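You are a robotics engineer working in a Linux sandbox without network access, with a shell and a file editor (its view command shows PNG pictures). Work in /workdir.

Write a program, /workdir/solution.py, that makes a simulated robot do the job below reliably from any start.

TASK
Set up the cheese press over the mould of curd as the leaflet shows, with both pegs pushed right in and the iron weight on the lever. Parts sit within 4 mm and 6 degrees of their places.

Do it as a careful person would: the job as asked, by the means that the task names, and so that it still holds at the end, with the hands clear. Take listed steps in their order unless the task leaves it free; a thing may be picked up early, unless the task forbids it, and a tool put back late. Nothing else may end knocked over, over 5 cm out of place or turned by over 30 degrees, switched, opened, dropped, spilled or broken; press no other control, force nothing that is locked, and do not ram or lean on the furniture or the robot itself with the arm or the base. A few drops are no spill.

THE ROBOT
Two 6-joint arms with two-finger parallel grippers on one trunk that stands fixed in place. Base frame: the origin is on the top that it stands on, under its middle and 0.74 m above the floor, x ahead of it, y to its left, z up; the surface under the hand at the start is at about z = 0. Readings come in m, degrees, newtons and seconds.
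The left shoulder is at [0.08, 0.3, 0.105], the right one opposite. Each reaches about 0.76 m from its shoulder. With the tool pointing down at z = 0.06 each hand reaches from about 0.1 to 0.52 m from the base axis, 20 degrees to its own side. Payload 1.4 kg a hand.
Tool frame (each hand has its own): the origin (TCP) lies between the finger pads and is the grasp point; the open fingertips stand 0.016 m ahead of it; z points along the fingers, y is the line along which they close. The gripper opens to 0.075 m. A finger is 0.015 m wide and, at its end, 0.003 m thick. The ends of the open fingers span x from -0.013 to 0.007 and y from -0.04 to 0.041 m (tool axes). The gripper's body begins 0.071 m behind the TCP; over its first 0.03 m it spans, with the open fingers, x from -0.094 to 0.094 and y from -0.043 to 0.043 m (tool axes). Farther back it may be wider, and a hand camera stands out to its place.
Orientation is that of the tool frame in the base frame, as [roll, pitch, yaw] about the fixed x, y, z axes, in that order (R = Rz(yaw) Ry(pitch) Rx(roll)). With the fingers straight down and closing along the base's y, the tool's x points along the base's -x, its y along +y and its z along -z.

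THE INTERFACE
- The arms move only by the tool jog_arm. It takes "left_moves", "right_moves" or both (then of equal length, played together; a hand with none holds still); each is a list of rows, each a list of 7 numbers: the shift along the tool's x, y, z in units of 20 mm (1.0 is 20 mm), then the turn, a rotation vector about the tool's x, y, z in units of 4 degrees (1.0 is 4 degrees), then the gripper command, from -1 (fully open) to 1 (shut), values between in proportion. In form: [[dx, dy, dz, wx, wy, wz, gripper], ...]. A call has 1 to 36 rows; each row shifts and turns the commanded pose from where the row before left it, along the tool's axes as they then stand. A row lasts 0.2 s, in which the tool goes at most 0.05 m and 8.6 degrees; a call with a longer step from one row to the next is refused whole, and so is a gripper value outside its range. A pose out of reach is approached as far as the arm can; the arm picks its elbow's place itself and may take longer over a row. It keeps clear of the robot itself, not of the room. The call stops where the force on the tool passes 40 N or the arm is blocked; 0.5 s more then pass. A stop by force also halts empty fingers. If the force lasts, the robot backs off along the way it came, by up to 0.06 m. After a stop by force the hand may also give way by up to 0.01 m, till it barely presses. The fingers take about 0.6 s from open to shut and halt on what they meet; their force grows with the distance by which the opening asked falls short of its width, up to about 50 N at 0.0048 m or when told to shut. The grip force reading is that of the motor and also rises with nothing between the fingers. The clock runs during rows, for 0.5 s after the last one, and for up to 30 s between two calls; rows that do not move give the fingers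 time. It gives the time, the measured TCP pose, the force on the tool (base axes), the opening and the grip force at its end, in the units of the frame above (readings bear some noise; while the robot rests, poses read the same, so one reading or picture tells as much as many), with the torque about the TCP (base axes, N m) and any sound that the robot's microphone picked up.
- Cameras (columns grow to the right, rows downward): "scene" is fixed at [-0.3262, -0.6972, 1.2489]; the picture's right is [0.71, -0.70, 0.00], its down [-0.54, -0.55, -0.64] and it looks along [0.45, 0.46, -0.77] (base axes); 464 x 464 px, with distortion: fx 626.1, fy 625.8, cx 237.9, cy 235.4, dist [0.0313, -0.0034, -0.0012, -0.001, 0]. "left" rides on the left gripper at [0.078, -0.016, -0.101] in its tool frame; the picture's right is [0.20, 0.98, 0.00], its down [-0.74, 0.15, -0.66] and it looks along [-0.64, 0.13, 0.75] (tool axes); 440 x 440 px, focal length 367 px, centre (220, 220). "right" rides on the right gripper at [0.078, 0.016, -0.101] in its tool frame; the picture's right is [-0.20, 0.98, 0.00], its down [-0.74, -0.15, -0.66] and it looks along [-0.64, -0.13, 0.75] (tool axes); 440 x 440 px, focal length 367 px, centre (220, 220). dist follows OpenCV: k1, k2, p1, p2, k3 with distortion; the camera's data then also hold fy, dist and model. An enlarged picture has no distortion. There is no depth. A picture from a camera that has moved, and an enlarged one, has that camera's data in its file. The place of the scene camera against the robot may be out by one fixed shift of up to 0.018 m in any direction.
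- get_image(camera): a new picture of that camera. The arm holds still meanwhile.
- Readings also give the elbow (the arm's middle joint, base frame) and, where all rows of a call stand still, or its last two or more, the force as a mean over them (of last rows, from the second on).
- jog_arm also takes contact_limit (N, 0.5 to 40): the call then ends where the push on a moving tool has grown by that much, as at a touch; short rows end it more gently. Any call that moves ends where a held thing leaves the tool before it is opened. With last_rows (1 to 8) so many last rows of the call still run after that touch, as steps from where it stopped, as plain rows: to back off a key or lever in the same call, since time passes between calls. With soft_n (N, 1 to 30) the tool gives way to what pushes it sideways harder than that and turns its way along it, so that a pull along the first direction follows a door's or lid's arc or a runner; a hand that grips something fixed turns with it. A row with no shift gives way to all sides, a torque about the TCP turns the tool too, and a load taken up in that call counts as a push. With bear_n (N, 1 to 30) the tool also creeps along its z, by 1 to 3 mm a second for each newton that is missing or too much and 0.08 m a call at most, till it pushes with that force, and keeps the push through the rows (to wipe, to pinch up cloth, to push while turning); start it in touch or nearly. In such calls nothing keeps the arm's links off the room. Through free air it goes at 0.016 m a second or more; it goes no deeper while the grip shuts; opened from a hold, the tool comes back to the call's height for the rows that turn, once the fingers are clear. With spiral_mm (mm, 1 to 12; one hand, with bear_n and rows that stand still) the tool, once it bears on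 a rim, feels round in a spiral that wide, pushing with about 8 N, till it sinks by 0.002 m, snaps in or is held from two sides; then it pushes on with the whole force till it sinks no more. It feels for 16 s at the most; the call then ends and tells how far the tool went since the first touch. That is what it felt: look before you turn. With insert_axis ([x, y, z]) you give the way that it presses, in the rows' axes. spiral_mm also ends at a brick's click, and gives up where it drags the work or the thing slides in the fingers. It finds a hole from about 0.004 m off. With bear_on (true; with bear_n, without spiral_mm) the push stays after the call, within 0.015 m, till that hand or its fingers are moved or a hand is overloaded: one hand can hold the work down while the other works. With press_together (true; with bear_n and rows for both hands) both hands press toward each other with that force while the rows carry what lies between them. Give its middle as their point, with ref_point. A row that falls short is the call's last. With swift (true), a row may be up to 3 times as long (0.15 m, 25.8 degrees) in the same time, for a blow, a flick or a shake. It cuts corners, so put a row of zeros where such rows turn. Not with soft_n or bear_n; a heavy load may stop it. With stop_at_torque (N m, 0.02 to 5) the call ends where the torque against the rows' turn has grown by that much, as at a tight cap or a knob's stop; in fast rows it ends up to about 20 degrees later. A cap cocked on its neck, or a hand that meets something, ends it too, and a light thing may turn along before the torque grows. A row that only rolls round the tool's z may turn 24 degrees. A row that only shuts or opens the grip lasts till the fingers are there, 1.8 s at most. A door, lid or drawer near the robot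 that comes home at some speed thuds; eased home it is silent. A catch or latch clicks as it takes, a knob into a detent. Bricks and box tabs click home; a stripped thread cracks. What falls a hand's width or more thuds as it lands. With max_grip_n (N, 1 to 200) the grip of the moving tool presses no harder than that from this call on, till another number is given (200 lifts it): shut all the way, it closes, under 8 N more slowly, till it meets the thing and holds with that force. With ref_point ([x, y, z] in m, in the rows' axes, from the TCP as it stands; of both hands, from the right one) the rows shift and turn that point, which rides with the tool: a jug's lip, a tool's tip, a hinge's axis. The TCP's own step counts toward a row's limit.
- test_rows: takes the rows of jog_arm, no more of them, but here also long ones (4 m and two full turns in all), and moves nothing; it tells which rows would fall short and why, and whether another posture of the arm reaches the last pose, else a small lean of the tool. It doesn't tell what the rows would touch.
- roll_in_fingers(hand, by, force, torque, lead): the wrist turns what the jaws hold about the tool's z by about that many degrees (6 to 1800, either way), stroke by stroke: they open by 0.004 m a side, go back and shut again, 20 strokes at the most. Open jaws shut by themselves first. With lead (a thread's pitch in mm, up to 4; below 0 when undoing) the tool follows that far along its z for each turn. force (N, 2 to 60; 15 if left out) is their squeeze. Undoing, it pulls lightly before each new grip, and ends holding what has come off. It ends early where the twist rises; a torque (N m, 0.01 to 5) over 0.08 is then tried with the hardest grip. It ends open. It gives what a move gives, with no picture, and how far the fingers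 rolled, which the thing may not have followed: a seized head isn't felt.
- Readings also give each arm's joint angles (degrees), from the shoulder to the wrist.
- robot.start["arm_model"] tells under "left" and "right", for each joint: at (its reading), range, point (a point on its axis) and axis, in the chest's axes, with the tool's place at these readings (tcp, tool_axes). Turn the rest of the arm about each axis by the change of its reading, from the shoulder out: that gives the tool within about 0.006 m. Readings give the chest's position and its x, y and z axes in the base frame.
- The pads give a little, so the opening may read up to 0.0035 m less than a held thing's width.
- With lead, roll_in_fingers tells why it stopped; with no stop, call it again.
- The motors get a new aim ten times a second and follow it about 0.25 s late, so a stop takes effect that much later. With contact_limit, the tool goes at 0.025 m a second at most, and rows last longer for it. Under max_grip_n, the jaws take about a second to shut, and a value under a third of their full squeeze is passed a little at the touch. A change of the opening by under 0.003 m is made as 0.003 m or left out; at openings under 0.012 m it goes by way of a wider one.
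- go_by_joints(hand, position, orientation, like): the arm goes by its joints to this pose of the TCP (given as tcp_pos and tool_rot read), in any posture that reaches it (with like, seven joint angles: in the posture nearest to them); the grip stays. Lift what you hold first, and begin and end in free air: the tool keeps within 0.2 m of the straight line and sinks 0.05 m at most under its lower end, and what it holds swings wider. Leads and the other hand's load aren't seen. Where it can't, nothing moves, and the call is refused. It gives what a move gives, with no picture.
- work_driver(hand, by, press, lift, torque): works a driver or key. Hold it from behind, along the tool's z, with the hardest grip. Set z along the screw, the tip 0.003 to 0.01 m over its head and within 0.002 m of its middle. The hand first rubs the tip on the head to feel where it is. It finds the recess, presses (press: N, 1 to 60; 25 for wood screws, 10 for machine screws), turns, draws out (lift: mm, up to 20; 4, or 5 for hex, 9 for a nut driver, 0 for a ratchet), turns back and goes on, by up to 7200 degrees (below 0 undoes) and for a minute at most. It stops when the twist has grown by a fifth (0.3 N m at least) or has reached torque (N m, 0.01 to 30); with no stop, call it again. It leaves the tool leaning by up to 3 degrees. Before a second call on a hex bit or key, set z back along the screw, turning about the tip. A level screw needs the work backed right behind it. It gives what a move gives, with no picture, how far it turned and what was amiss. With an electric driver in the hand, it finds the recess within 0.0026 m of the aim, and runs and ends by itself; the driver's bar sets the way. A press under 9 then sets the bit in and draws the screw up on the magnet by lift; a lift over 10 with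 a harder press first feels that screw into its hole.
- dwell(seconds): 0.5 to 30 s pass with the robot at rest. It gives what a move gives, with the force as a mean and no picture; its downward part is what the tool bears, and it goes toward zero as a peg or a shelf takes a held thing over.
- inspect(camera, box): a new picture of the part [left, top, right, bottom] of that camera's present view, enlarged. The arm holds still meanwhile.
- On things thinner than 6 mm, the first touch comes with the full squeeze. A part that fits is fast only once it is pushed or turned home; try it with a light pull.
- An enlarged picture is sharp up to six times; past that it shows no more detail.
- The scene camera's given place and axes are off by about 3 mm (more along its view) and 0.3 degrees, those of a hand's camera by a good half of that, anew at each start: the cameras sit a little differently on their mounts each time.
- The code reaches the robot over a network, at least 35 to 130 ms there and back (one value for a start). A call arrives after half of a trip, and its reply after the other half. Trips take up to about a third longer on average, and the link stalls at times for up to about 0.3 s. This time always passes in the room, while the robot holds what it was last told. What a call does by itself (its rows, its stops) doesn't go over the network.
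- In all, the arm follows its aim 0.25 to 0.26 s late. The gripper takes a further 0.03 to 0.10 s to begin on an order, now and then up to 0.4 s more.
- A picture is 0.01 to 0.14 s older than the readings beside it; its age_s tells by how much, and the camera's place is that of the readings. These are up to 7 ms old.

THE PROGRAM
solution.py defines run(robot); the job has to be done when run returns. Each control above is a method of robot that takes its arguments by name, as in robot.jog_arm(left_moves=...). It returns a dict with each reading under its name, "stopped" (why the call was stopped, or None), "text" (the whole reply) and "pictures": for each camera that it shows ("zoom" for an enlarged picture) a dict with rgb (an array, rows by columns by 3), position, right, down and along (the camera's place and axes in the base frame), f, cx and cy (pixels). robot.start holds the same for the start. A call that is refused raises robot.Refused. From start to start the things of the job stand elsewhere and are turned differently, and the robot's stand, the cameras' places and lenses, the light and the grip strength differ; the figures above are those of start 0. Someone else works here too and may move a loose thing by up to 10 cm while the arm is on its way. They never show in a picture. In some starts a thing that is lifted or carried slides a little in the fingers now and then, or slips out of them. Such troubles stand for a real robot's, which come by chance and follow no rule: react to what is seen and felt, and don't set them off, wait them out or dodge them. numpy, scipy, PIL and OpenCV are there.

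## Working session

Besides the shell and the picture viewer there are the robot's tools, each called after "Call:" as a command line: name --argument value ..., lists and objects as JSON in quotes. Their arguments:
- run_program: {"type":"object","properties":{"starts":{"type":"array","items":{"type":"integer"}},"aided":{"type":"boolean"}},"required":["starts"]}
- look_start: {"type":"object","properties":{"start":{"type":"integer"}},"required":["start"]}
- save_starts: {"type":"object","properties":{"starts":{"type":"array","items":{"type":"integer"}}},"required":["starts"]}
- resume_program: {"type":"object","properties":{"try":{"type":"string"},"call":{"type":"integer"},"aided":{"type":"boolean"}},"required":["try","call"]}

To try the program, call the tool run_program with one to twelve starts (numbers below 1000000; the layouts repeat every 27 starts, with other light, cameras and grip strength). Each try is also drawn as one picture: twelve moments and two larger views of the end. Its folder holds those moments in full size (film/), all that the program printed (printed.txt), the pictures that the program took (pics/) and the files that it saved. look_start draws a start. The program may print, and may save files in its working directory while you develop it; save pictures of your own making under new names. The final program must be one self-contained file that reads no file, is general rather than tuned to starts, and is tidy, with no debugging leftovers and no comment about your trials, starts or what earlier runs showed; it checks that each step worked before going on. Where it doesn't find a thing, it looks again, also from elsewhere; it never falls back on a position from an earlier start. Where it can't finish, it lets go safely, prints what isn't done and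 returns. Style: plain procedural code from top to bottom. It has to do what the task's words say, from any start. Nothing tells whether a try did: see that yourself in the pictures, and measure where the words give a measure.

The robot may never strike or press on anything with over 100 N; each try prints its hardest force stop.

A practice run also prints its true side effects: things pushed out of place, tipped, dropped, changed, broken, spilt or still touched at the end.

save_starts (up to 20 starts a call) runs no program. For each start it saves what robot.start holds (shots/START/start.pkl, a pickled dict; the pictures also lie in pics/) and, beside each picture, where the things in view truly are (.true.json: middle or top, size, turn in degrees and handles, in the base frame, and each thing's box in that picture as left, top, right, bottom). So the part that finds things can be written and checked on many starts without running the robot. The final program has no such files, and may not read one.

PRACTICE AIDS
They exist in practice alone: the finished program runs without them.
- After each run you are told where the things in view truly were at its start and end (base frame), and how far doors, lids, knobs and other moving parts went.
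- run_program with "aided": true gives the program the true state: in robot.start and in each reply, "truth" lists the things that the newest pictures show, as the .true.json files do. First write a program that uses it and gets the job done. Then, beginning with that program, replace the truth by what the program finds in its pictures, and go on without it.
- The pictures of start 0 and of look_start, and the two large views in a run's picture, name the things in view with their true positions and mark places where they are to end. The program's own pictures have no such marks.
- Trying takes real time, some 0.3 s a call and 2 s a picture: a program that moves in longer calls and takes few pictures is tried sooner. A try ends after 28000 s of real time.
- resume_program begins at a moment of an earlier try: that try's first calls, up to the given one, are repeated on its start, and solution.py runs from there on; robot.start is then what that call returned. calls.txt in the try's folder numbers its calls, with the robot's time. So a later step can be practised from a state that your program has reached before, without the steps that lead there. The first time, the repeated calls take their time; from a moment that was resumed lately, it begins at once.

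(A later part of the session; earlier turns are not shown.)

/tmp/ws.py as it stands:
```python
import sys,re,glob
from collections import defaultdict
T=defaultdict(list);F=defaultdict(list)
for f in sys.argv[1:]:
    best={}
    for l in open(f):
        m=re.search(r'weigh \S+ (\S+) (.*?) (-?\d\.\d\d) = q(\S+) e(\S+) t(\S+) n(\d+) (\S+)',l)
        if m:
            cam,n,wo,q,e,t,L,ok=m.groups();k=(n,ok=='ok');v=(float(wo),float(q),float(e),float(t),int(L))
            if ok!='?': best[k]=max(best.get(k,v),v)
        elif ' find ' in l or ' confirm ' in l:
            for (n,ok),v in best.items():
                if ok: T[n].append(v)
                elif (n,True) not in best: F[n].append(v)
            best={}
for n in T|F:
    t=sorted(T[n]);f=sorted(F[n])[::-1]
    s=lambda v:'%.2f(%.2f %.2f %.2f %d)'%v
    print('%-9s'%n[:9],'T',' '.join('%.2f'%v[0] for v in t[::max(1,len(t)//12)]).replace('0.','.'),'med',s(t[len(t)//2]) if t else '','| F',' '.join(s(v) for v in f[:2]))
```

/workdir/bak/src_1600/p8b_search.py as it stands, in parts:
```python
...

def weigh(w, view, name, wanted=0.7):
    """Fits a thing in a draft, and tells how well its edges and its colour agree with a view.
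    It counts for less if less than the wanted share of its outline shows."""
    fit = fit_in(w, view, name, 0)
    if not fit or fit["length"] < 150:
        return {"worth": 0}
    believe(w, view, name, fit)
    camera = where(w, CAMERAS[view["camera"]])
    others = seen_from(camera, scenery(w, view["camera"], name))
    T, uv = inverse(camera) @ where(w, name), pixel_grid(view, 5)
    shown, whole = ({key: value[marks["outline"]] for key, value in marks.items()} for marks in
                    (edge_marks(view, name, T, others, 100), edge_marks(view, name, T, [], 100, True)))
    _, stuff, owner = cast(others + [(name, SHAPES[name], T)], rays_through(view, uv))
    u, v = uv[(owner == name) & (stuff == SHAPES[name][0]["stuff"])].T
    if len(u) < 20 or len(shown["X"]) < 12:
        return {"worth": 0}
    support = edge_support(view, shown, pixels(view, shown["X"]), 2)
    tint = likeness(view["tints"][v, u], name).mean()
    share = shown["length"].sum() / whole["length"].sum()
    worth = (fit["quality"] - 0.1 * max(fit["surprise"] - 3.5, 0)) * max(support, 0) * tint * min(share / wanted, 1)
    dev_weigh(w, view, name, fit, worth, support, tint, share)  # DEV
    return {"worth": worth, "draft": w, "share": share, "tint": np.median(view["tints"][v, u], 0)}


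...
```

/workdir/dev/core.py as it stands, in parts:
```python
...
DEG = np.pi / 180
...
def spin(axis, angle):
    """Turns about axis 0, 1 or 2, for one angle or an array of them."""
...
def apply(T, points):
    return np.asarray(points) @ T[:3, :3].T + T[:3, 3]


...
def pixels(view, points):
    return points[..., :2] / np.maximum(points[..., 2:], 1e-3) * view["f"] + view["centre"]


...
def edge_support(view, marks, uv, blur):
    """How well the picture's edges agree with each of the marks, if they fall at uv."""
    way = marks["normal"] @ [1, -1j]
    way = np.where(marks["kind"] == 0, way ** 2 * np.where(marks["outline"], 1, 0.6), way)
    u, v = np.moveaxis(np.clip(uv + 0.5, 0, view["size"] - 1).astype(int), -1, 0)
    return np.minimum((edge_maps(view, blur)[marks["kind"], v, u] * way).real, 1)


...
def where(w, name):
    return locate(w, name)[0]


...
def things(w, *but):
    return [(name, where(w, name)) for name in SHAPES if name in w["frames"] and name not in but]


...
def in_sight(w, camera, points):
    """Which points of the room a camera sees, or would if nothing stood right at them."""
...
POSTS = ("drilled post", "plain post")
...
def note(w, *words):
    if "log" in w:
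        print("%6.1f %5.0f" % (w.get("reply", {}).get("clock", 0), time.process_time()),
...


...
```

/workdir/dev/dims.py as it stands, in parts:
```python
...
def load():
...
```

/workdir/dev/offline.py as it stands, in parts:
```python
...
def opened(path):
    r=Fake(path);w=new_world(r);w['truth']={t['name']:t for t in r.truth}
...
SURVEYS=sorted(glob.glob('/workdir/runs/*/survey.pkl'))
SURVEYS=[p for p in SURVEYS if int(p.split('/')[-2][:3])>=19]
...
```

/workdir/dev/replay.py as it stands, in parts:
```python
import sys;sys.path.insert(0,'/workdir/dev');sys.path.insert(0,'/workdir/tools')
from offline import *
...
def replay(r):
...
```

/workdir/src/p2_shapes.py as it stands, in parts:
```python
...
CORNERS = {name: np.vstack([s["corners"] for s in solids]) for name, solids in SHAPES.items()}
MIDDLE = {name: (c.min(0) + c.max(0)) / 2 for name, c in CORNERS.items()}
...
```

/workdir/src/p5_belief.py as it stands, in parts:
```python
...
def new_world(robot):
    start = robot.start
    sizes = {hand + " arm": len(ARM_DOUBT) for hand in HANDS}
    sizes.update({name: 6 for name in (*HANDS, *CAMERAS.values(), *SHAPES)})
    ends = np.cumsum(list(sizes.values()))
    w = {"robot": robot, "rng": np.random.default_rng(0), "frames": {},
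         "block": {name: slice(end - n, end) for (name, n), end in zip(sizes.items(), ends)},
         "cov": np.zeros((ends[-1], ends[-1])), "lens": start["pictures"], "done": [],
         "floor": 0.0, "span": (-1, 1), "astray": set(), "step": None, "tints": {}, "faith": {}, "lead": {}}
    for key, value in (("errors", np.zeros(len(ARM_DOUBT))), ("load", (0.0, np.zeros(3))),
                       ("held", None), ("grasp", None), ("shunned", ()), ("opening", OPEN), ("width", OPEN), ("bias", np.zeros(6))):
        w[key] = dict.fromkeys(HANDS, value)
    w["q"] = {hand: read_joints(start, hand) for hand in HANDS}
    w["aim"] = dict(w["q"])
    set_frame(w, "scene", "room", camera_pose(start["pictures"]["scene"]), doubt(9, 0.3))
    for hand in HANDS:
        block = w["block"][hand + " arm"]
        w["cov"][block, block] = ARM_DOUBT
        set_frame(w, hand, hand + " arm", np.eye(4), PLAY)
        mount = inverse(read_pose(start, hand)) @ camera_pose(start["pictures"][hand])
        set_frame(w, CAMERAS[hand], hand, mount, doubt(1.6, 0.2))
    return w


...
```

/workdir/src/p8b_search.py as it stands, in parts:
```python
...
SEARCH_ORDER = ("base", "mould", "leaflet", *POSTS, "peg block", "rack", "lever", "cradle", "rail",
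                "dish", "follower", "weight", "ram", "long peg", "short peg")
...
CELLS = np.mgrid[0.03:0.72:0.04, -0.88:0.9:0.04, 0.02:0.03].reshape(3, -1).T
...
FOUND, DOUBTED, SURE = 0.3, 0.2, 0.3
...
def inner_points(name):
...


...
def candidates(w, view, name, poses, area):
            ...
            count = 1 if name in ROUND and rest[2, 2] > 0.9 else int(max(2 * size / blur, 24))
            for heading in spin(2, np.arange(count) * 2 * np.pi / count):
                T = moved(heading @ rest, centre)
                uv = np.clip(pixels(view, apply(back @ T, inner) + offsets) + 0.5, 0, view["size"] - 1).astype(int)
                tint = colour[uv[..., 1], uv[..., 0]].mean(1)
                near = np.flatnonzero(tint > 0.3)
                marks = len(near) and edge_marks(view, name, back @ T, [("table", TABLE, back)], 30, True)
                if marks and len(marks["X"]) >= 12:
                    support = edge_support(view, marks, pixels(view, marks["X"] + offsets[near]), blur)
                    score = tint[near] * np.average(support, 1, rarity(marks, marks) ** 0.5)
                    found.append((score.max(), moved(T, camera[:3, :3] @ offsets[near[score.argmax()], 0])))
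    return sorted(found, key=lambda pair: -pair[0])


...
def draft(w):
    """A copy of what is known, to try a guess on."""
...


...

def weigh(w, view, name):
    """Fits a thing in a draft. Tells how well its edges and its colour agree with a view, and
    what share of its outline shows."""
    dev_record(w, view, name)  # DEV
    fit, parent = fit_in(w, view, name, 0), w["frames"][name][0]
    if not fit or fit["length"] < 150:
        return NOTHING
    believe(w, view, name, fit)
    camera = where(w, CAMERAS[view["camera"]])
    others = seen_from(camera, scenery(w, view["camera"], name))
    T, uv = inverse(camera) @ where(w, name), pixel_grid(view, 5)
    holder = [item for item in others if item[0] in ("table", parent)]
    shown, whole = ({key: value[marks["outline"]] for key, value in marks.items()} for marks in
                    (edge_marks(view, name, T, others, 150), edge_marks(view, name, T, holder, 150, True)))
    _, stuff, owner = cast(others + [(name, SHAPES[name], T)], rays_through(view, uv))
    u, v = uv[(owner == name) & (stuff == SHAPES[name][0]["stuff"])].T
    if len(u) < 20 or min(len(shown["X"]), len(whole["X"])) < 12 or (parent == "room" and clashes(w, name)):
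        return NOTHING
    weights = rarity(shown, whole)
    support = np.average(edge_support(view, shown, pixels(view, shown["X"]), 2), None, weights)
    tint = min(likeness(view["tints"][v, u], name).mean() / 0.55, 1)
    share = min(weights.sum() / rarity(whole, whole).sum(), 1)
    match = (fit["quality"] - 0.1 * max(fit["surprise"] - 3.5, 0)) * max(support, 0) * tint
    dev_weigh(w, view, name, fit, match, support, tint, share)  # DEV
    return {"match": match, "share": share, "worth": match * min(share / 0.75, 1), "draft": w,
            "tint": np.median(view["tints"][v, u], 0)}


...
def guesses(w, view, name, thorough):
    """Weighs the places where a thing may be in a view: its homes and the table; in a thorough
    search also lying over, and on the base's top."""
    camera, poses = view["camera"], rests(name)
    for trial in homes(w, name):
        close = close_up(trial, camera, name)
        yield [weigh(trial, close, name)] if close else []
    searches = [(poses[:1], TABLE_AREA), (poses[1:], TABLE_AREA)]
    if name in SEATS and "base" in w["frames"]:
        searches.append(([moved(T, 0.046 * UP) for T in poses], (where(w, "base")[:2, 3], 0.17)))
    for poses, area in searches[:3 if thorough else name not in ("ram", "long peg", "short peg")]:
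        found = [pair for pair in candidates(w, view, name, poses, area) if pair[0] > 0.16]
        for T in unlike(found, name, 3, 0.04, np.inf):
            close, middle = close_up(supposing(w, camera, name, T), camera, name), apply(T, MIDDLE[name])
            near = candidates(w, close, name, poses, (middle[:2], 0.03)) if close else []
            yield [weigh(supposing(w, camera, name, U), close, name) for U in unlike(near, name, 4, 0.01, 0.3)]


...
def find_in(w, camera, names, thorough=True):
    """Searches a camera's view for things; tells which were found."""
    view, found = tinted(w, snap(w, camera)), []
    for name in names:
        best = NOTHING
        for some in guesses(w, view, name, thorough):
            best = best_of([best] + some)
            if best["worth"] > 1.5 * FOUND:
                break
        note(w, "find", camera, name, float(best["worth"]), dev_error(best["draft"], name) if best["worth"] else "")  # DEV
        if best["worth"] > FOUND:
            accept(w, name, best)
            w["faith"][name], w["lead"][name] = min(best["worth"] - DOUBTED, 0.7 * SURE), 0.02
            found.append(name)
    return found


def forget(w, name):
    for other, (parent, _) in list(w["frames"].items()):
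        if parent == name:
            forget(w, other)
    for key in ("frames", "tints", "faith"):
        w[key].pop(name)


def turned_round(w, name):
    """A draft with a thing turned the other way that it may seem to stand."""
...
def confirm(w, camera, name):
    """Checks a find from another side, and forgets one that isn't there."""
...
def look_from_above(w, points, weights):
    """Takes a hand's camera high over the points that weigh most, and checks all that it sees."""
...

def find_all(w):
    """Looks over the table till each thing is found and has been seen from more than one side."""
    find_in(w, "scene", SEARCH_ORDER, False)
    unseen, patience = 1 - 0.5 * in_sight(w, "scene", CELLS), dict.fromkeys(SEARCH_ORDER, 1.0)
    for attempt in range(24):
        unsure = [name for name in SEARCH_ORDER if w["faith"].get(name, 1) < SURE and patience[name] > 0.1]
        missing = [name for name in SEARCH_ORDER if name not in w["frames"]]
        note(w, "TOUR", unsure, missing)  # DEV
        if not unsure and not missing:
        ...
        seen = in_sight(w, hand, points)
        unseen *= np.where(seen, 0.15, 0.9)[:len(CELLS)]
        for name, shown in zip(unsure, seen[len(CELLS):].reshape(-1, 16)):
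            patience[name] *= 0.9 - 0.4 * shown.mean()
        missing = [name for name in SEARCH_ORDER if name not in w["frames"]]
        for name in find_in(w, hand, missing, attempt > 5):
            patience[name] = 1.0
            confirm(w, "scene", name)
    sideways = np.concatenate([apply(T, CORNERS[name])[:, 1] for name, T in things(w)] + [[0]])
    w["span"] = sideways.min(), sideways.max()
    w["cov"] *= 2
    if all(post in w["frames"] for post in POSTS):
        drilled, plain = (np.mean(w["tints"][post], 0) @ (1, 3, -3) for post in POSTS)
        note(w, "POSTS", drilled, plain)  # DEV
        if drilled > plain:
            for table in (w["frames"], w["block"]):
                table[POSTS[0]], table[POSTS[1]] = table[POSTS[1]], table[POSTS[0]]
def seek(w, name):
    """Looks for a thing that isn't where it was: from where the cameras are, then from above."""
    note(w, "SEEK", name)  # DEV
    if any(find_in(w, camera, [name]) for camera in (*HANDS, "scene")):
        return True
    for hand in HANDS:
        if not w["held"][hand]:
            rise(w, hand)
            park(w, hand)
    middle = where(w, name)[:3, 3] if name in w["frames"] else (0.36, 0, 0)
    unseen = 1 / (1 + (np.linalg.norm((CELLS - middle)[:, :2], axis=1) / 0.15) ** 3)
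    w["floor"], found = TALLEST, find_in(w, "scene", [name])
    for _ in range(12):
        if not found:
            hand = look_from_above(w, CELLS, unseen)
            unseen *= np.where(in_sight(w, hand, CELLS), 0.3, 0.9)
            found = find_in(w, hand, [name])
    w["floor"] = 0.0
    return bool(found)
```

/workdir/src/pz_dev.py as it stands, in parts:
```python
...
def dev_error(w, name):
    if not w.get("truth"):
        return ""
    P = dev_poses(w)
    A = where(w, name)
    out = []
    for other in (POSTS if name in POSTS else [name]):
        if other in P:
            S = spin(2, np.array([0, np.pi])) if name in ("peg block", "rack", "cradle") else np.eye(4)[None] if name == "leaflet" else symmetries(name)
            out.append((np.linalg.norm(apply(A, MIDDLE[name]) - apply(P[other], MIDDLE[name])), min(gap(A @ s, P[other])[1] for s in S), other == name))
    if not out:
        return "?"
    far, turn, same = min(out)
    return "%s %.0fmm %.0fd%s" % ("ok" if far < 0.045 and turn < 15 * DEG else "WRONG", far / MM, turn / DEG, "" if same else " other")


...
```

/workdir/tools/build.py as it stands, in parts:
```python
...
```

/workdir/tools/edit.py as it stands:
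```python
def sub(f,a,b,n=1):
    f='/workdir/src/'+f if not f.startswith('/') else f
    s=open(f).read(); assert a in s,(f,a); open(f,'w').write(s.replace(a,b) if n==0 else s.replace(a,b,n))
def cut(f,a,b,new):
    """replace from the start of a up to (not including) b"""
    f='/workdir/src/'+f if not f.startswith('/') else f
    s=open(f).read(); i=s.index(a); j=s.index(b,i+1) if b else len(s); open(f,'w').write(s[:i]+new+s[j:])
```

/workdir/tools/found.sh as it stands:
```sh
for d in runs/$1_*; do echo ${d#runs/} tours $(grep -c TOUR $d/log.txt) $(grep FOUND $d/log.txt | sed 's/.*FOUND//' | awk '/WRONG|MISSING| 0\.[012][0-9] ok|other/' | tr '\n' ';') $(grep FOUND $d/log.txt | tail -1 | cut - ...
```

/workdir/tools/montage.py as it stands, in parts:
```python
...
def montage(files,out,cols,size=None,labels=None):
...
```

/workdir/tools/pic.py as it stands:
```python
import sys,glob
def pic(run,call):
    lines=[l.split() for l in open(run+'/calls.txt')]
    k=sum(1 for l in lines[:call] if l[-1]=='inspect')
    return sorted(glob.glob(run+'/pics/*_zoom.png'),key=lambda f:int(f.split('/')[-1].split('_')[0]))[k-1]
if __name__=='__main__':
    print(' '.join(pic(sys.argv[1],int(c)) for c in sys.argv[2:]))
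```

```bash
cd /workdir; cat > /tmp/e4.py <<'E'
import sys; sys.path.insert(0,'/workdir/tools')
from edit import sub,cut
f='p8b_search.py'
sub(f,'''                    support = edge_support(view, marks, pixels(view, marks["X"] + offsets[near]), blur)
''','''                    marks["kind"] *= apply(rest, CORNERS[name])[:, 2].min() < 0.02
                    support = edge_support(view, marks, pixels(view, marks["X"] + offsets[near]), blur)
''')
cut(f,'def find_all(','''    sideways = np''','''def missing(w):
    return [name for name in SEARCH_ORDER if name not in w["frames"]]


def tour(w, looks, thorough):
    """Looks over the table till each thing is found and has been seen from more than one side."""
    find_in(w, "scene", missing(w), thorough)
    unseen, patience = 1 - 0.5 * in_sight(w, "scene", CELLS), dict.fromkeys(SEARCH_ORDER, 1.0)
    for _ in range(looks):
        unsure = [name for name in SEARCH_ORDER if w["faith"].get(name, 1) < SURE and patience[name] > 0.3]
        note(w, "TOUR", unsure, missing(w))  # DEV
        if not unsure and not missing(w):
            break
        middle = np.mean([T[1, 3] for _, T in things(w)] + [0])
        points = np.vstack([CELLS] + [apply(where(w, name), inner_points(name) * (1.1, 1.1, 1)) for name in unsure])
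        weights = np.r_[unseen * np.exp(-((CELLS[:, 1] - middle) / 0.62) ** 4) * bool(missing(w)),
                        np.repeat([2 * patience[name] for name in unsure], 16)]
        hand = look_from_above(w, points, weights)
        seen = in_sight(w, hand, points)
        unseen *= np.where(seen, 0.15, 0.9)[:len(CELLS)]
        for name, shown in zip(unsure, seen[len(CELLS):].reshape(-1, 16)):
            patience[name] *= 0.95 - 0.35 * shown.mean()
        for name in find_in(w, hand, missing(w), thorough):
            patience[name] = 1.0
            confirm(w, "scene", name)


def find_all(w):
    """Finds the things: first as they usually stand, then however they may lie."""
    tour(w, 7, False)
    tour(w, 18, True)
''')
E
python3 /tmp/e4.py; python3 tools/build.py dev
```

```text
(no output)
```

Call:
run_program --starts '[7,21,3,17,41,4]' --aided true

```text
start 7: the program ran to its end; ended at 213 s after 166 calls; force stops 0; side effects: none; picture: runs/022_start7/film.png
truly, at the start (base frame, m): cheese press base middle [0.244, -0.109, 0.027], turned -6.0 degrees; whey dish middle [0.201, 0.087, 0.009], turned -159.0 degrees; cheese mould middle [0.332, 0.196, 0.036], turned -97.0 degrees; round follower middle [0.262, 0.328, 0.019], turned -98.0 degrees; drilled post middle [0.173, -0.124, 0.061], turned 43.0 degrees; plain post middle [0.555, -0.17, 0.119], turned 38.0 degrees; guide rail middle [0.289, -0.506, 0.008], turned 21.0 degrees; square ram middle [0.458, -0.45, 0.047], turned -90.0 degrees; press lever middle [0.488, -0.05, 0.038], turned -90.0 degrees; iron weight middle [0.228, 0.43, 0.017], turned -59.0 degrees; long peg middle [0.332, -0.3, 0.03], turned -90.0 degrees; short peg middle [0.311, -0.36,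 0.031], turned -90.0 degrees; leaflet middle [0.634, 0.14, 0.133], turned -90.0 degrees
truly, at the end (base frame, m): cheese press base middle [0.244, -0.109, 0.027], turned -6.0 degrees; whey dish middle [0.201, 0.087, 0.009], turned -159.0 degrees; cheese mould middle [0.332, 0.196, 0.036], turned -97.0 degrees; round follower middle [0.262, 0.328, 0.019], turned -98.0 degrees; drilled post middle [0.173, -0.124, 0.061], turned 43.0 degrees; plain post middle [0.555, -0.17, 0.119], turned 38.0 degrees; guide rail middle [0.289, -0.506, 0.008], turned 21.0 degrees; square ram middle [0.458, -0.45, 0.047], turned -90.0 degrees; press lever middle [0.488, -0.05, 0.038], turned -90.0 degrees; iron weight middle [0.228, 0.43, 0.017], turned -59.0 degrees; long peg middle [0.332, -0.3, 0.03], turned -90.0 degrees; short peg middle [0.311, -0.36, 0.031], turned -90.0 degrees

start 21: the program ran to its end; ended at 129 s after 112 calls; force stops 0; side effects: none; picture: runs/022_start21/film.png
truly, at the start (base frame, m): cheese press base middle [0.317, -0.071, 0.027], turned 87.0 degrees; whey dish middle [0.206, 0.261, 0.009], turned 171.0 degrees; cheese mould middle [0.448, 0.195, 0.036], turned -45.0 degrees; round follower middle [0.344, 0.423, 0.019], turned 156.0 degrees; drilled post middle [0.171, -0.467, 0.119], turned -13.0 degrees; plain post middle [0.125, -0.2, 0.119], turned -175.0 degrees; guide rail middle [0.314, -0.55, 0.008], turned -163.0 degrees; square ram middle [0.458, -0.45, 0.047], turned -90.0 degrees; press lever middle [0.556, -0.159, 0.026], turned 83.0 degrees; iron weight middle [0.434, 0.307, 0.017], turned 158.0 degrees; long peg middle [0.332, -0.3, 0.03], turned -90.0 degrees; short peg middle [0.311, -0.36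, 0.031], turned -90.0 degrees; leaflet middle [0.641, 0.238, 0.133], turned -94.0 degrees
truly, at the end (base frame, m): cheese press base middle [0.317, -0.071, 0.027], turned 87.0 degrees; whey dish middle [0.206, 0.261, 0.009], turned 171.0 degrees; cheese mould middle [0.448, 0.195, 0.036], turned -45.0 degrees; round follower middle [0.344, 0.423, 0.019], turned 156.0 degrees; drilled post middle [0.171, -0.467, 0.119], turned -13.0 degrees; plain post middle [0.125, -0.2, 0.119], turned -175.0 degrees; guide rail middle [0.314, -0.55, 0.008], turned -163.0 degrees; square ram middle [0.458, -0.45, 0.047], turned -90.0 degrees; press lever middle [0.556, -0.159, 0.026], turned 83.0 degrees; iron weight middle [0.434, 0.307, 0.017], turned 158.0 degrees; long peg middle [0.332, -0.3, 0.03], turned -90.0 degrees; short peg middle [0.311, -0.36, 0.031], turned -90.0 degrees

start 3: the program ran to its end; ended at 179 s after 190 calls; force stops 0; side effects: none; picture: runs/022_start3/film.png
truly, at the start (base frame, m): cheese press base middle [0.264, 0.042, 0.027], turned -54.0 degrees; whey dish middle [0.253, 0.322, 0.009], turned -100.0 degrees; cheese mould middle [0.409, 0.39, 0.036], turned -104.0 degrees; round follower middle [0.197, 0.514, 0.019], turned -35.0 degrees; drilled post middle [0.475, -0.146, 0.119], turned -92.0 degrees; plain post middle [0.615, -0.167, 0.119], turned -77.0 degrees; guide rail middle [0.23, -0.466, 0.008], turned -53.0 degrees; square ram middle [0.458, -0.35, 0.047], turned -90.0 degrees; press lever middle [0.488, 0.05, 0.038], turned -90.0 degrees; iron weight middle [0.359, 0.493, 0.017], turned 7.0 degrees; short peg middle [0.311, -0.26, 0.031], turned -90.0 degrees; leaflet middle [0.64, 0.305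, 0.133], turned -94.0 degrees
truly, at the end (base frame, m): cheese press base middle [0.264, 0.042, 0.027], turned -54.0 degrees; whey dish middle [0.253, 0.322, 0.009], turned -100.0 degrees; cheese mould middle [0.409, 0.39, 0.036], turned -104.0 degrees; round follower middle [0.197, 0.514, 0.019], turned -35.0 degrees; drilled post middle [0.475, -0.146, 0.119], turned -92.0 degrees; plain post middle [0.615, -0.167, 0.119], turned -77.0 degrees; guide rail middle [0.23, -0.466, 0.008], turned -53.0 degrees; square ram middle [0.458, -0.35, 0.047], turned -90.0 degrees; press lever middle [0.488, 0.05, 0.038], turned -90.0 degrees; iron weight middle [0.359, 0.493, 0.017], turned 7.0 degrees; long peg middle [0.332, -0.2, 0.03], turned -90.0 degrees; short peg middle [0.311, -0.26, 0.031], turned -90.0 degrees

start 17: the program ran to its end; ended at 490 s after 357 calls; force stops 0; side effects: none; picture: runs/022_start17/film.png
truly, at the start (base frame, m): cheese press base middle [0.277, 0.104, 0.027], turned -1.0 degrees; whey dish middle [0.317, 0.318, 0.009], turned 38.0 degrees; cheese mould middle [0.456, 0.525, 0.036], turned 162.0 degrees; round follower middle [0.226, 0.476, 0.019], turned -90.0 degrees; drilled post middle [0.179, 0.002, 0.119], turned -83.0 degrees; plain post middle [0.175, -0.131, 0.119], turned -20.0 degrees; guide rail middle [0.273, -0.343, 0.008], turned -40.0 degrees; square ram middle [0.458, -0.25, 0.047], turned -90.0 degrees; press lever middle [0.488, 0.15, 0.038], turned -90.0 degrees; iron weight middle [0.334, 0.607, 0.017], turned -113.0 degrees; long peg middle [0.332, -0.1, 0.03], turned -90.0 degrees; short peg middle [0.311, -0.16, 0.031], turned -90.0 degrees; leaflet middle [0.645, 0.377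, 0.133], turned -84.0 degrees
truly, at the end (base frame, m): cheese press base middle [0.277, 0.104, 0.027], turned -1.0 degrees; whey dish middle [0.317, 0.318, 0.009], turned 38.0 degrees; cheese mould middle [0.456, 0.525, 0.036], turned 162.0 degrees; round follower middle [0.226, 0.476, 0.019], turned -90.0 degrees; drilled post middle [0.179, 0.002, 0.119], turned -83.0 degrees; plain post middle [0.175, -0.131, 0.119], turned -20.0 degrees; guide rail middle [0.273, -0.343, 0.008], turned -40.0 degrees; square ram middle [0.458, -0.25, 0.047], turned -90.0 degrees; press lever middle [0.488, 0.15, 0.038], turned -90.0 degrees; iron weight middle [0.334, 0.607, 0.017], turned -113.0 degrees; long peg middle [0.332, -0.1, 0.03], turned -90.0 degrees; short peg middle [0.311, -0.16, 0.031], turned -90.0 degrees; leaflet middle [0.645, 0.377, 0.133], turned -84.0 degrees

start 41: the program ran to its end; ended at 197 s after 184 calls; force stops 0; side effects: none; picture: runs/022_start41/film.png
truly, at the start (base frame, m): cheese press base middle [0.314, -0.283, 0.027], turned -92.0 degrees; whey dish middle [0.057, -0.121, 0.009], turned -12.0 degrees; cheese mould middle [0.332, 0.012, 0.036], turned 143.0 degrees; round follower middle [0.169, 0.009, 0.019], turned -2.0 degrees; drilled post middle [0.171, -0.232, 0.119], turned -134.0 degrees; plain post middle [0.554, -0.494, 0.119], turned 62.0 degrees; guide rail middle [0.245, -0.657, 0.008], turned -27.0 degrees; square ram middle [0.408, -0.65, 0.047], turned -90.0 degrees; press lever middle [0.438, -0.25, 0.038], turned -90.0 degrees; iron weight middle [0.374, 0.138, 0.017], turned -69.0 degrees; short peg middle [0.261, -0.56, 0.031], turned -90.0 degrees; leaflet middle [0.595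, -0.038, 0.133], turned -87.0 degrees
truly, at the end (base frame, m): cheese press base middle [0.314, -0.283, 0.027], turned -92.0 degrees; whey dish middle [0.057, -0.121, 0.009], turned -12.0 degrees; cheese mould middle [0.332, 0.012, 0.036], turned 143.0 degrees; round follower middle [0.169, 0.009, 0.019], turned -2.0 degrees; drilled post middle [0.171, -0.232, 0.119], turned -134.0 degrees; plain post middle [0.554, -0.494, 0.119], turned 62.0 degrees; guide rail middle [0.245, -0.657, 0.008], turned -27.0 degrees; square ram middle [0.408, -0.65, 0.047], turned -90.0 degrees; press lever middle [0.438, -0.25, 0.038], turned -90.0 degrees; iron weight middle [0.374, 0.138, 0.017], turned -69.0 degrees; long peg middle [0.282, -0.5, 0.03], turned -90.0 degrees; short peg middle [0.261, -0.56, 0.031], turned -90.0 degrees

start 4: the program ran to its end; ended at 230 s after 184 calls; force stops 0; side effects: none; picture: runs/022_start4/film.png
truly, at the start (base frame, m): cheese press base middle [0.326, -0.107, 0.027], turned -92.0 degrees; whey dish middle [0.16, -0.141, 0.009], turned 24.0 degrees; cheese mould middle [0.375, 0.154, 0.036], turned 77.0 degrees; round follower middle [0.269, 0.394, 0.019], turned -91.0 degrees; drilled post middle [0.547, -0.312, 0.119], turned 8.0 degrees; plain post middle [0.554, -0.44, 0.119], turned -170.0 degrees; guide rail middle [0.312, -0.552, 0.008], turned -70.0 degrees; square ram middle [0.408, -0.5, 0.047], turned -90.0 degrees; press lever middle [0.438, -0.1, 0.038], turned -90.0 degrees; iron weight middle [0.324, 0.266, 0.017], turned 120.0 degrees; long peg middle [0.282, -0.35, 0.03], turned -90.0 degrees; short peg middle [0.261, -0.41, 0.031], turned -90.0 degrees; leaflet middle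 [0.583, 0.212, 0.133], turned -87.0 degrees
truly, at the end (base frame, m): cheese press base middle [0.326, -0.107, 0.027], turned -92.0 degrees; whey dish middle [0.16, -0.141, 0.009], turned 24.0 degrees; cheese mould middle [0.375, 0.154, 0.036], turned 77.0 degrees; round follower middle [0.269, 0.394, 0.019], turned -91.0 degrees; drilled post middle [0.547, -0.312, 0.119], turned 8.0 degrees; plain post middle [0.554, -0.44, 0.119], turned -170.0 degrees; guide rail middle [0.312, -0.552, 0.008], turned -70.0 degrees; square ram middle [0.408, -0.5, 0.047], turned -90.0 degrees; press lever middle [0.438, -0.1, 0.038], turned -90.0 degrees; iron weight middle [0.324, 0.266, 0.017], turned 120.0 degrees; long peg middle [0.282, -0.35, 0.03], turned -90.0 degrees; short peg middle [0.261, -0.41, 0.031], turned -90.0 degrees
```

```bash
cd /workdir; sh tools/found.sh 022; python3 /tmp/ws.py runs/022_*/log.txt | cut -c1-30,90-170 | sed 's/T .*|/|/' | grep -v "F 0.[01]\|F $"; grep -h "FOUND" runs/022_*/log.txt | sed 's/.* \([0-9]*\)mm.*/\1/' | sort -n | tail -3 | tr '\n' ' '
```

```text
022_start17 tours 25 drilled post 0.60 ok 4mm 1d other; plain post 0.00 MISSING; cradle 0.00 MISSING; 486.9 219
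022_start21 tours 11 leaflet 0.25 ok 27mm 1d; 127.5 67 POSTS 1.39 0.01
022_start3 tours 12 177.0 105 POSTS 1.24 0.23
022_start4 tours 11 229.2 118 POSTS 1.4 0.1
022_start41 tours 11 194.6 102 POSTS 1.34 0.16
022_start7 tours 10 drilled post 0.60 WRONG 10mm 38d; 209.9 113 POSTS 1.33 0.62
leaflet   T .07 .16 .27 .33 .3 F 0.42(0.57 0.73 1.00 25) 0.20(0.40 0.52 1.00 40)
peg block | F 0.26(0.53 0.50 1.00 65) 0.02(0.14 0.23 0.46 82)
lever     | F 0.20(0.42 0.48 1.00 27) 0.09(0.29 0.30 1.00 88)
plain pos | F 0.71(0.75 0.95 1.00 10) 0.69(0.74 0.94 0.99 30)
27  486.9   219 FOUND cradle 0.00 MISSING  486.9   219 FOUND plain post 0.00 MISSING 
```

```bash
cd /workdir; grep "weigh.* post" runs/022_start7/log.txt | grep "WRONG" | sort -k7 -n -r | head -4 | cut -c1-7,14-120;  grep "find.*post" runs/022_start7/log.txt | tail -2;  echo; grep "find.*\(cradle\|post\|lever\)\|confirm.*lever" runs/022_start17/log.txt | cut -c1-7,14-100 | head -24; python3 - <<'E'
import glob,json,sys
sys.path.insert(0,'tools')
from montage import montage
fs=sorted(glob.glob('runs/022_start17/pics/*_zoom.png'))
full=[f for f in fs if json.load(open(f[:-3]+'json'))['f']<400]
montage([fs[0]]+full[:9],'v/a.png',5,240)
E
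```

```text
 209.9    weigh 158 left plain post 0.52 = q0.66 e0.79 t1.00 n100 WRONG 10mm 38d other s0.6
 209.9    weigh 158 left plain post 0.26 = q0.41 e0.64 t1.00 n99 WRONG 10mm 96d other s2.8
 189.9    weigh 154 scene plain post 0.69 = q0.74 e0.94 t0.99 n30 WRONG 10mm 38d other s0.7
 189.9    weigh 154 scene plain post 0.08 = q0.30 e0.28 t1.00 n34 WRONG 9mm 96d other s3.3
 172.2    97 find scene plain post 0.1 WRONG 433mm 92d other
 189.9   111 find left plain post 0.43 WRONG 10mm 38d other

  30.3 find scene drilled post 0.57 ok 10mm 1d other
  30.3 find scene plain post 0.03 WRONG 189mm 72d
  30.3 find scene lever 0.43 ok 22mm 0d
  30.3 find scene cradle 0.0 
  55.7 confirm left lever 0.17 0.15 1.66 faith 0.21 0.02
  55.7 find left plain post 0.29 ok 3mm 0d other
  55.7 find left cradle 0.0 
  76.2 confirm right lever 0.54 0.89 51.15 faith 0.48 0.23
  76.2 find right plain post 0.03 WRONG 66mm 10d other
  76.2 find right cradle 0.08 ok 15mm 1d
 100.2 find left plain post 0.0 
 100.2 find left cradle 0.1 WRONG 1054mm 8d
 120.8 confirm right lever 0.44 0.45 1.66 faith 0.53 0.3
 120.8 find right plain post 0.05 WRONG 75mm 8d other
 120.8 find right cradle 0.18 ok 13mm 0d
 140.1 find left plain post 0.0 
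 140.1 find left cradle 0.0 
 154.2 find right plain post 0.0 
 154.2 find right cradle 0.0 
 168.4 confirm left lever 0.2 0.37 1.98 faith 0.53 0.29
 168.4 find left plain post 0.0 
 168.4 find left cradle 0.13 ok 11mm 0d
 168.4 find scene plain post 0.07 WRONG 156mm 90d other
 168.4 find scene cradle 0.1 ok 11mm 0d
```

View /workdir/v/a.png

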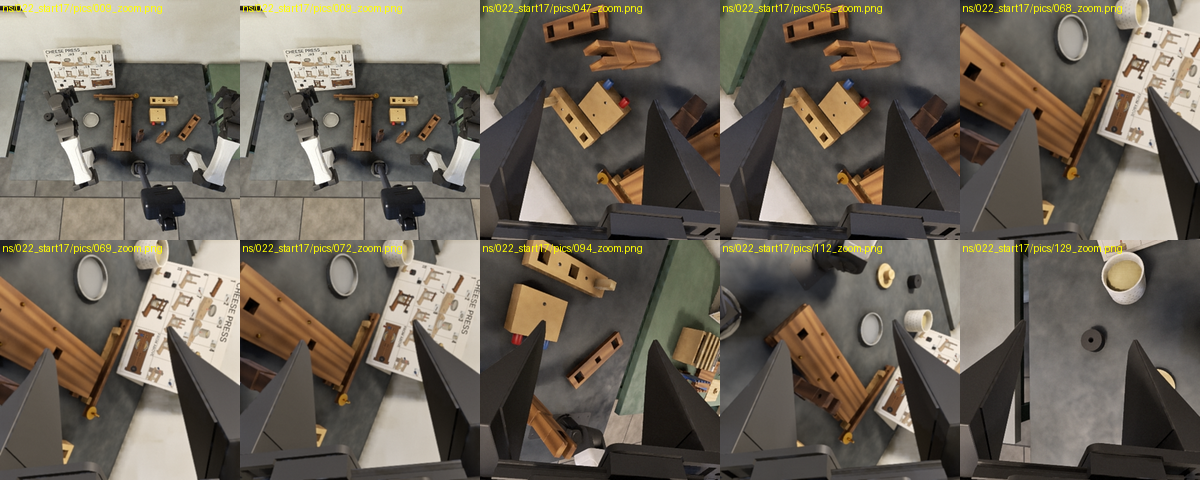

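```bash
cd /workdir; cat > /tmp/e5.py <<'E'
import sys; sys.path.insert(0,'/workdir/tools')
from edit import sub,cut
f='p8b_search.py'
sub(f,'''def weigh(w, view, name):
    """Fits a thing in a draft. Tells how well its edges and its colour agree with a view, and
    what share of its outline shows."""''','''def weigh(w, view, name, wanted=0.7):
    """Fits a thing in a draft. Tells how well its edges and its colour match a view and what
    share of its outline shows; the match is worth less if that is under the wanted share."""''')
sub(f,'min(share / 0.75, 1)','min(share / wanted, 1)')
sub(f,'yield [weigh(trial, close, name)] if','yield [weigh(trial, close, name, 0.25)] if')
sub(f,'''            found.append(name)
    return found
''','''            found.append(name)
        elif best["worth"] > 0.1 and best["match"] > DOUBTED:
            w["hints"].append(apply(where(best["draft"], name), MIDDLE[name]))
    return found


def still_unseen(w, camera, unseen):
    """How much each cell of the table is worth another look, after a search in a camera's view."""
    unseen = unseen * np.where(in_sight(w, camera, CELLS), 0.5 if camera == "scene" else 0.2, 0.9)
    while w["hints"]:
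        unseen += 2 * np.exp(-((CELLS - w["hints"].pop())[:, :2] ** 2).sum(1) / 0.1 ** 2)
    return unseen
''')
sub(f,'''1 - 0.5 * in_sight(w, "scene", CELLS), dict''','''still_unseen(w, "scene", 1), dict''')
cut(f,'''        seen = in_sight(w, hand, points)''','''        for name in find_in(w, hand, missing''','''        for name, seen in zip(unsure, in_sight(w, hand, points[len(CELLS):]).reshape(-1, 16)):
            patience[name] *= 0.95 - 0.35 * seen.mean()
''')
sub(f,'''            confirm(w, "scene", name)
''','''            confirm(w, "scene", name)
        unseen = still_unseen(w, hand, unseen)
''')
sub(f,'''            unseen *= np.where(in_sight(w, hand, CELLS), 0.3, 0.9)
            found = find_in(w, hand, [name])
''','''            found = find_in(w, hand, [name])
            unseen = still_unseen(w, hand, unseen)
''')
sub('p5_belief.py','"lead": {}}','"lead": {}, "hints": []}')
f='pz_dev.py'
sub(f,'''            out.append((np.linalg.norm(apply(A, MIDDLE[name]) - apply(P[other], MIDDLE[name])), min(''','''            S = spin(2, np.arange(36) * 10 * DEG) if name in POSTS and abs(A[2, 2]) < 0.5 else S
            out.append((np.linalg.norm(apply(A, MIDDLE[name]) - apply(P[other], MIDDLE[name])), min(''')
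E
python3 /tmp/e5.py; python3 tools/build.py dev; rm dev/DETECT_ONLY; grep -n "in_sight" src/*.py | wc -l; python3 - <<'E'
import sys;sys.path.insert(0,'dev')
from offline import *
r,w,P=opened(SURVEYS[0]);print(in_sight(w,'scene',np.zeros((0,3))).shape, still_unseen(w,'scene',1).shape)
E
```

```text
4
(0,) (810,)
```

Call:
run_program --starts '[11,33,41,4,7,17]' --aided true

```text
start 11: the program ran to its end; ended at 1780 s after 1355 calls; force stops 0; side effects: none; picture: runs/023_start11/film.png
truly, at the start (base frame, m): cheese press base middle [0.282, -0.163, 0.027], turned 123.0 degrees; whey dish middle [0.249, 0.126, 0.009], turned -6.0 degrees; cheese mould middle [0.418, 0.093, 0.036], turned 151.0 degrees; round follower middle [0.315, 0.288, 0.019], turned 64.0 degrees; drilled post middle [0.645, -0.305, 0.119], turned 21.0 degrees; plain post middle [0.562, -0.535, 0.119], turned 75.0 degrees; guide rail middle [0.282, -0.573, 0.008], turned 160.0 degrees; square ram middle [0.458, -0.55, 0.047], turned -90.0 degrees; press lever middle [0.488, -0.15, 0.038], turned -90.0 degrees; iron weight middle [0.475, 0.237, 0.017], turned 13.0 degrees; long peg middle [0.332, -0.4, 0.03], turned -90.0 degrees; short peg middle [0.311, -0.46, 0.031], turned -90.0 degrees; leaflet middle [0.661, 0.169, 0.133], turned -86.0 degrees
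truly, at the end (base frame, m): cheese press base middle [0.272, -0.045, 0.027], turned 157.0 degrees; whey dish middle [0.323, -0.066, 0.055], turned 120.0 degrees; cheese mould middle [0.323, -0.066, 0.086], turned 108.0 degrees; round follower middle [0.323, -0.067, 0.117], turned 26.0 degrees; drilled post middle [0.392, -0.095, 0.137], turned -23.0 degrees; plain post middle [0.253, -0.038, 0.136], turned 157.0 degrees; guide rail middle [0.322, -0.066, 0.174], turned 158.0 degrees; square ram middle [0.322, -0.066, 0.179], turned -23.0 degrees; press lever middle [0.27, -0.044, 0.239], turned 157.0 degrees; iron weight middle [0.142, 0.01, 0.257], turned -40.0 degrees; short peg middle [0.394, -0.09, 0.234], turned 157.0 degrees
The press is set up.

start 33: the program ran to its end; ended at 1916 s after 1081 calls; force stops 0; side effects: ch short peg is still touched; picture: runs/023_start33/film.png
truly, at the start (base frame, m): cheese press base middle [0.222, -0.138, 0.027], turned -97.0 degrees; whey dish middle [0.152, 0.125, 0.009], turned -165.0 degrees; cheese mould middle [0.458, 0.085, 0.036], turned -98.0 degrees; round follower middle [0.233, 0.294, 0.019], turned -154.0 degrees; drilled post middle [0.578, -0.56, 0.119], turned -113.0 degrees; plain post middle [0.559, -0.298, 0.119], turned -85.0 degrees; guide rail middle [0.233, -0.599, 0.008], turned 153.0 degrees; square ram middle [0.458, -0.55, 0.047], turned -90.0 degrees; press lever middle [0.488, -0.15, 0.038], turned -90.0 degrees; iron weight middle [0.347, 0.18, 0.017], turned -166.0 degrees; long peg middle [0.332, -0.4, 0.03], turned -90.0 degrees; short peg middle [0.311, -0.46, 0.031], turned -90.0 degrees; leaflet middle [0.628, 0.201, 0.133], turned -91.0 degrees
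truly, at the end (base frame, m): cheese press base middle [0.335, -0.123, 0.027], turned -106.0 degrees; whey dish middle [0.351, -0.069, 0.055], turned 25.0 degrees; cheese mould middle [0.349, -0.071, 0.086], turned -122.0 degrees; round follower middle [0.349, -0.071, 0.117], turned -162.0 degrees; drilled post middle [0.37, 0.002, 0.136], turned -106.0 degrees; plain post middle [0.329, -0.142, 0.136], turned -106.0 degrees; guide rail middle [0.35, -0.07, 0.173], turned 74.0 degrees; square ram middle [0.35, -0.07, 0.179], turned -104.0 degrees; press lever middle [0.334, -0.127, 0.238], turned -106.0 degrees; iron weight middle [0.347, 0.18, 0.017], turned -166.0 degrees; long peg middle [0.345, 0.009, 0.031], turned -105.0 degrees; short peg middle [0.334, -0.407, 0.406], turned -121.0 degrees
Not done: short peg, weight

start 41: the program ran to its end; ended at 953 s after 666 calls; force stops 0; side effects: none; picture: runs/023_start41/film.png
truly, at the start (base frame, m): cheese press base middle [0.314, -0.283, 0.027], turned -92.0 degrees; whey dish middle [0.057, -0.121, 0.009], turned -12.0 degrees; cheese mould middle [0.332, 0.012, 0.036], turned 143.0 degrees; round follower middle [0.169, 0.009, 0.019], turned -2.0 degrees; drilled post middle [0.171, -0.232, 0.119], turned -134.0 degrees; plain post middle [0.554, -0.494, 0.119], turned 62.0 degrees; guide rail middle [0.245, -0.657, 0.008], turned -27.0 degrees; square ram middle [0.408, -0.65, 0.047], turned -90.0 degrees; press lever middle [0.438, -0.25, 0.038], turned -90.0 degrees; iron weight middle [0.374, 0.138, 0.017], turned -69.0 degrees; short peg middle [0.261, -0.56, 0.031], turned -90.0 degrees; leaflet middle [0.595, -0.038, 0.133], turned -87.0 degrees
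truly, at the end (base frame, m): cheese press base middle [0.314, -0.283, 0.027], turned -92.0 degrees; whey dish middle [0.317, -0.228, 0.055], turned -49.0 degrees; cheese mould middle [0.316, -0.228, 0.086], turned 80.0 degrees; round follower middle [0.317, -0.229, 0.117], turned -23.0 degrees; drilled post middle [0.319, -0.153, 0.136], turned -92.0 degrees; plain post middle [0.313, -0.303, 0.136], turned 88.0 degrees; guide rail middle [0.317, -0.228, 0.173], turned -92.0 degrees; square ram middle [0.471, -0.766, 0.009], turned 130.0 degrees; press lever middle [0.438, -0.25, 0.038], turned -90.0 degrees; iron weight middle [0.374, 0.138, 0.017], turned -69.0 degrees; long peg middle [0.293, -0.152, 0.031], turned -93.0 degrees
Not done: ram, lever, short peg, weight

start 4: the program ran to its end; ended at 2030 s after 1291 calls; force stops 0; side effects: none; picture: runs/023_start4/film.png
truly, at the start (base frame, m): cheese press base middle [0.326, -0.107, 0.027], turned -92.0 degrees; whey dish middle [0.16, -0.141, 0.009], turned 24.0 degrees; cheese mould middle [0.375, 0.154, 0.036], turned 77.0 degrees; round follower middle [0.269, 0.394, 0.019], turned -91.0 degrees; drilled post middle [0.547, -0.312, 0.119], turned 8.0 degrees; plain post middle [0.554, -0.44, 0.119], turned -170.0 degrees; guide rail middle [0.312, -0.552, 0.008], turned -70.0 degrees; square ram middle [0.408, -0.5, 0.047], turned -90.0 degrees; press lever middle [0.438, -0.1, 0.038], turned -90.0 degrees; iron weight middle [0.324, 0.266, 0.017], turned 120.0 degrees; long peg middle [0.282, -0.35, 0.03], turned -90.0 degrees; short peg middle [0.261, -0.41, 0.031], turned -90.0 degrees; leaflet middle [0.583, 0.212, 0.133], turned -87.0 degrees
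truly, at the end (base frame, m): cheese press base middle [0.326, -0.107, 0.027], turned -92.0 degrees; whey dish middle [0.327, -0.052, 0.055], turned 55.0 degrees; cheese mould middle [0.328, -0.052, 0.086], turned 43.0 degrees; round follower middle [0.328, -0.052, 0.117], turned -162.0 degrees; drilled post middle [0.331, 0.022, 0.137], turned 87.0 degrees; plain post middle [0.325, -0.128, 0.136], turned -93.0 degrees; guide rail middle [0.328, -0.053, 0.174], turned -93.0 degrees; square ram middle [0.328, -0.053, 0.179], turned -93.0 degrees; press lever middle [0.326, -0.112, 0.239], turned -93.0 degrees; iron weight middle [0.319, -0.251, 0.257], turned -28.0 degrees; long peg middle [0.305, 0.024, 0.031], turned -92.0 degrees; short peg middle [0.324, 0.021, 0.234], turned 87.0 degrees
The press is set up.

start 7: the program ran to its end; ended at 1408 s after 972 calls; force stops 0; side effects: none; picture: runs/023_start7/film.png
truly, at the start (base frame, m): cheese press base middle [0.244, -0.109, 0.027], turned -6.0 degrees; whey dish middle [0.201, 0.087, 0.009], turned -159.0 degrees; cheese mould middle [0.332, 0.196, 0.036], turned -97.0 degrees; round follower middle [0.262, 0.328, 0.019], turned -98.0 degrees; drilled post middle [0.173, -0.124, 0.061], turned 43.0 degrees; plain post middle [0.555, -0.17, 0.119], turned 38.0 degrees; guide rail middle [0.289, -0.506, 0.008], turned 21.0 degrees; square ram middle [0.458, -0.45, 0.047], turned -90.0 degrees; press lever middle [0.488, -0.05, 0.038], turned -90.0 degrees; iron weight middle [0.228, 0.43, 0.017], turned -59.0 degrees; long peg middle [0.332, -0.3, 0.03], turned -90.0 degrees; short peg middle [0.311, -0.36, 0.031], turned -90.0 degrees; leaflet middle [0.634, 0.14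, 0.133], turned -90.0 degrees
truly, at the end (base frame, m): cheese press base middle [0.244, -0.109, 0.027], turned -6.0 degrees; whey dish middle [0.189, -0.104, 0.055], turned -30.0 degrees; cheese mould middle [0.189, -0.104, 0.086], turned -152.0 degrees; drilled post middle [0.143, -0.281, 0.015], turned 77.0 degrees; plain post middle [0.115, -0.096, 0.136], turned -6.0 degrees; guide rail middle [0.289, -0.506, 0.008], turned 21.0 degrees; square ram middle [0.458, -0.45, 0.047], turned -90.0 degrees; press lever middle [0.488, -0.05, 0.038], turned -90.0 degrees; iron weight middle [0.228, 0.43, 0.017], turned -59.0 degrees; long peg middle [0.332, -0.3, 0.03], turned -90.0 degrees; short peg middle [0.311, -0.36, 0.031], turned -90.0 degrees
Not done: plain post, long peg, rail, ram, lever, short peg, weight

start 17: the program ran to its end; ended at 953 s after 679 calls; force stops 0; side effects: none; picture: runs/023_start17/film.png
truly, at the start (base frame, m): cheese press base middle [0.277, 0.104, 0.027], turned -1.0 degrees; whey dish middle [0.317, 0.318, 0.009], turned 38.0 degrees; cheese mould middle [0.456, 0.525, 0.036], turned 162.0 degrees; round follower middle [0.226, 0.476, 0.019], turned -90.0 degrees; drilled post middle [0.179, 0.002, 0.119], turned -83.0 degrees; plain post middle [0.175, -0.131, 0.119], turned -20.0 degrees; guide rail middle [0.273, -0.343, 0.008], turned -40.0 degrees; square ram middle [0.458, -0.25, 0.047], turned -90.0 degrees; press lever middle [0.488, 0.15, 0.038], turned -90.0 degrees; iron weight middle [0.334, 0.607, 0.017], turned -113.0 degrees; long peg middle [0.332, -0.1, 0.03], turned -90.0 degrees; short peg middle [0.311, -0.16, 0.031], turned -90.0 degrees; leaflet middle [0.645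, 0.377, 0.133], turned -84.0 degrees
truly, at the end (base frame, m): cheese press base middle [0.277, 0.104, 0.027], turned -1.0 degrees; whey dish middle [0.222, 0.106, 0.055], turned 40.0 degrees; cheese mould middle [0.223, 0.105, 0.086], turned 85.0 degrees; round follower middle [0.222, 0.105, 0.117], turned 178.0 degrees; drilled post middle [0.147, 0.107, 0.136], turned -1.0 degrees; plain post middle [0.297, 0.104, 0.136], turned -1.0 degrees; guide rail middle [0.222, 0.105, 0.173], turned -1.0 degrees; square ram middle [0.331, 0.066, 0.055], turned -113.0 degrees; press lever middle [0.488, 0.15, 0.038], turned -90.0 degrees; iron weight middle [0.334, 0.607, 0.017], turned -113.0 degrees; long peg middle [0.147, 0.081, 0.031], turned -1.0 degrees; short peg middle [0.311, -0.16, 0.031], turned -90.0 degrees; leaflet middle [0.645, 0.377, 0.133], turned -84.0 degrees
Not done: ram, lever, short peg, weight
```

```bash
cd /workdir
sh tools/found.sh 023; cat > tools/story.sh <<'E'
grep "[A-Z][A-Z][A-Z]" $1/log.txt | grep -v "TRUTH\|BAD\|weigh \|FOUND\|TOUR\|find \|SITE" | cut -c1-7,14-${2:-110}
E
sh tools/story.sh runs/023_start41 | sed -n '/RESULT rail/,$p' | head -20;  sh tools/story.sh runs/023_start17 | sed -n '/RESULT rail/,$p' | head -24
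```

```text
023_start11 tours 12 leaflet 0.28 ok 19mm 1d; 249.4 127 POSTS 1.47 0.13
023_start17 tours 8 135.5 80 POSTS 1.45 0.38
023_start33 tours 8 118.7 78 POSTS 1.24 0.03
023_start4 tours 10 184.4 111 POSTS 1.38 0.13
023_start41 tours 11 120.8 77 POSTS 1.23 0.16
023_start7 tours 25 drilled post 0.60 ok 9mm 1d other; plain post 0.00 MISSING; 485.4 233
 835.7 RESULT rail [-0.4  0.4  0.8 -0.1 -0.1 -0.1] True
 835.7 ROUTE ram 2.0 0 0
 835.7 TAKE ram right [-0.  -4.2 70.4] [ 0.6 -0.  -0.8] 0
 864.8 ROUTE ram 4.0 0 0
 864.8 PUT IN ram right [ 0.6 -0.  -0.8] [ 23.5 -26.3 111.7  55.  106.2  20.6]
 869.3 STOPPED stopped in row 11 (right hand): the held thing left the tool; the commanded pose is now t
 869.3 LOST ram
 875.0 SEEK ram
 875.0 ROUTE ram
 875.0 ROUTE ram
 875.0 ROUTE ram
 875.0 ROUTE ram
 875.0 ROUTE ram
 875.0 ROUTE ram
 875.0 ROUTE ram
 875.0 ROUTE ram
 875.0 ROUTE ram
 875.0 ROUTE ram
 809.5 RESULT rail [-0.4 -0.4 -0.1  0.3 -0.1  0.1] True
 809.5 ROUTE ram 2.0 0 0
 809.5 TAKE ram right [-0.  -4.1 68.9] [ 0.9 -0.  -0.5] 0
 839.1 ROUTE ram 4.0 0 0
 839.1 PUT IN ram right [ 0.   0.9 -0.5] [ 61.7  -4.8 108.8  13.6  65.8 -13.2]
 847.3 STOPPED stopped in row 32 (right hand): the held thing left the tool; the commanded pose is now t
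 847.3 LOST ram
 852.8 SEEK ram
 852.8 ROUTE ram
 852.8 ROUTE ram
 852.8 ROUTE ram
 852.8 ROUTE ram
 852.8 ROUTE ram
 852.8 ROUTE ram
 852.8 ROUTE ram
 852.8 ROUTE ram
 852.8 ROUTE ram
 852.8 ROUTE ram
```

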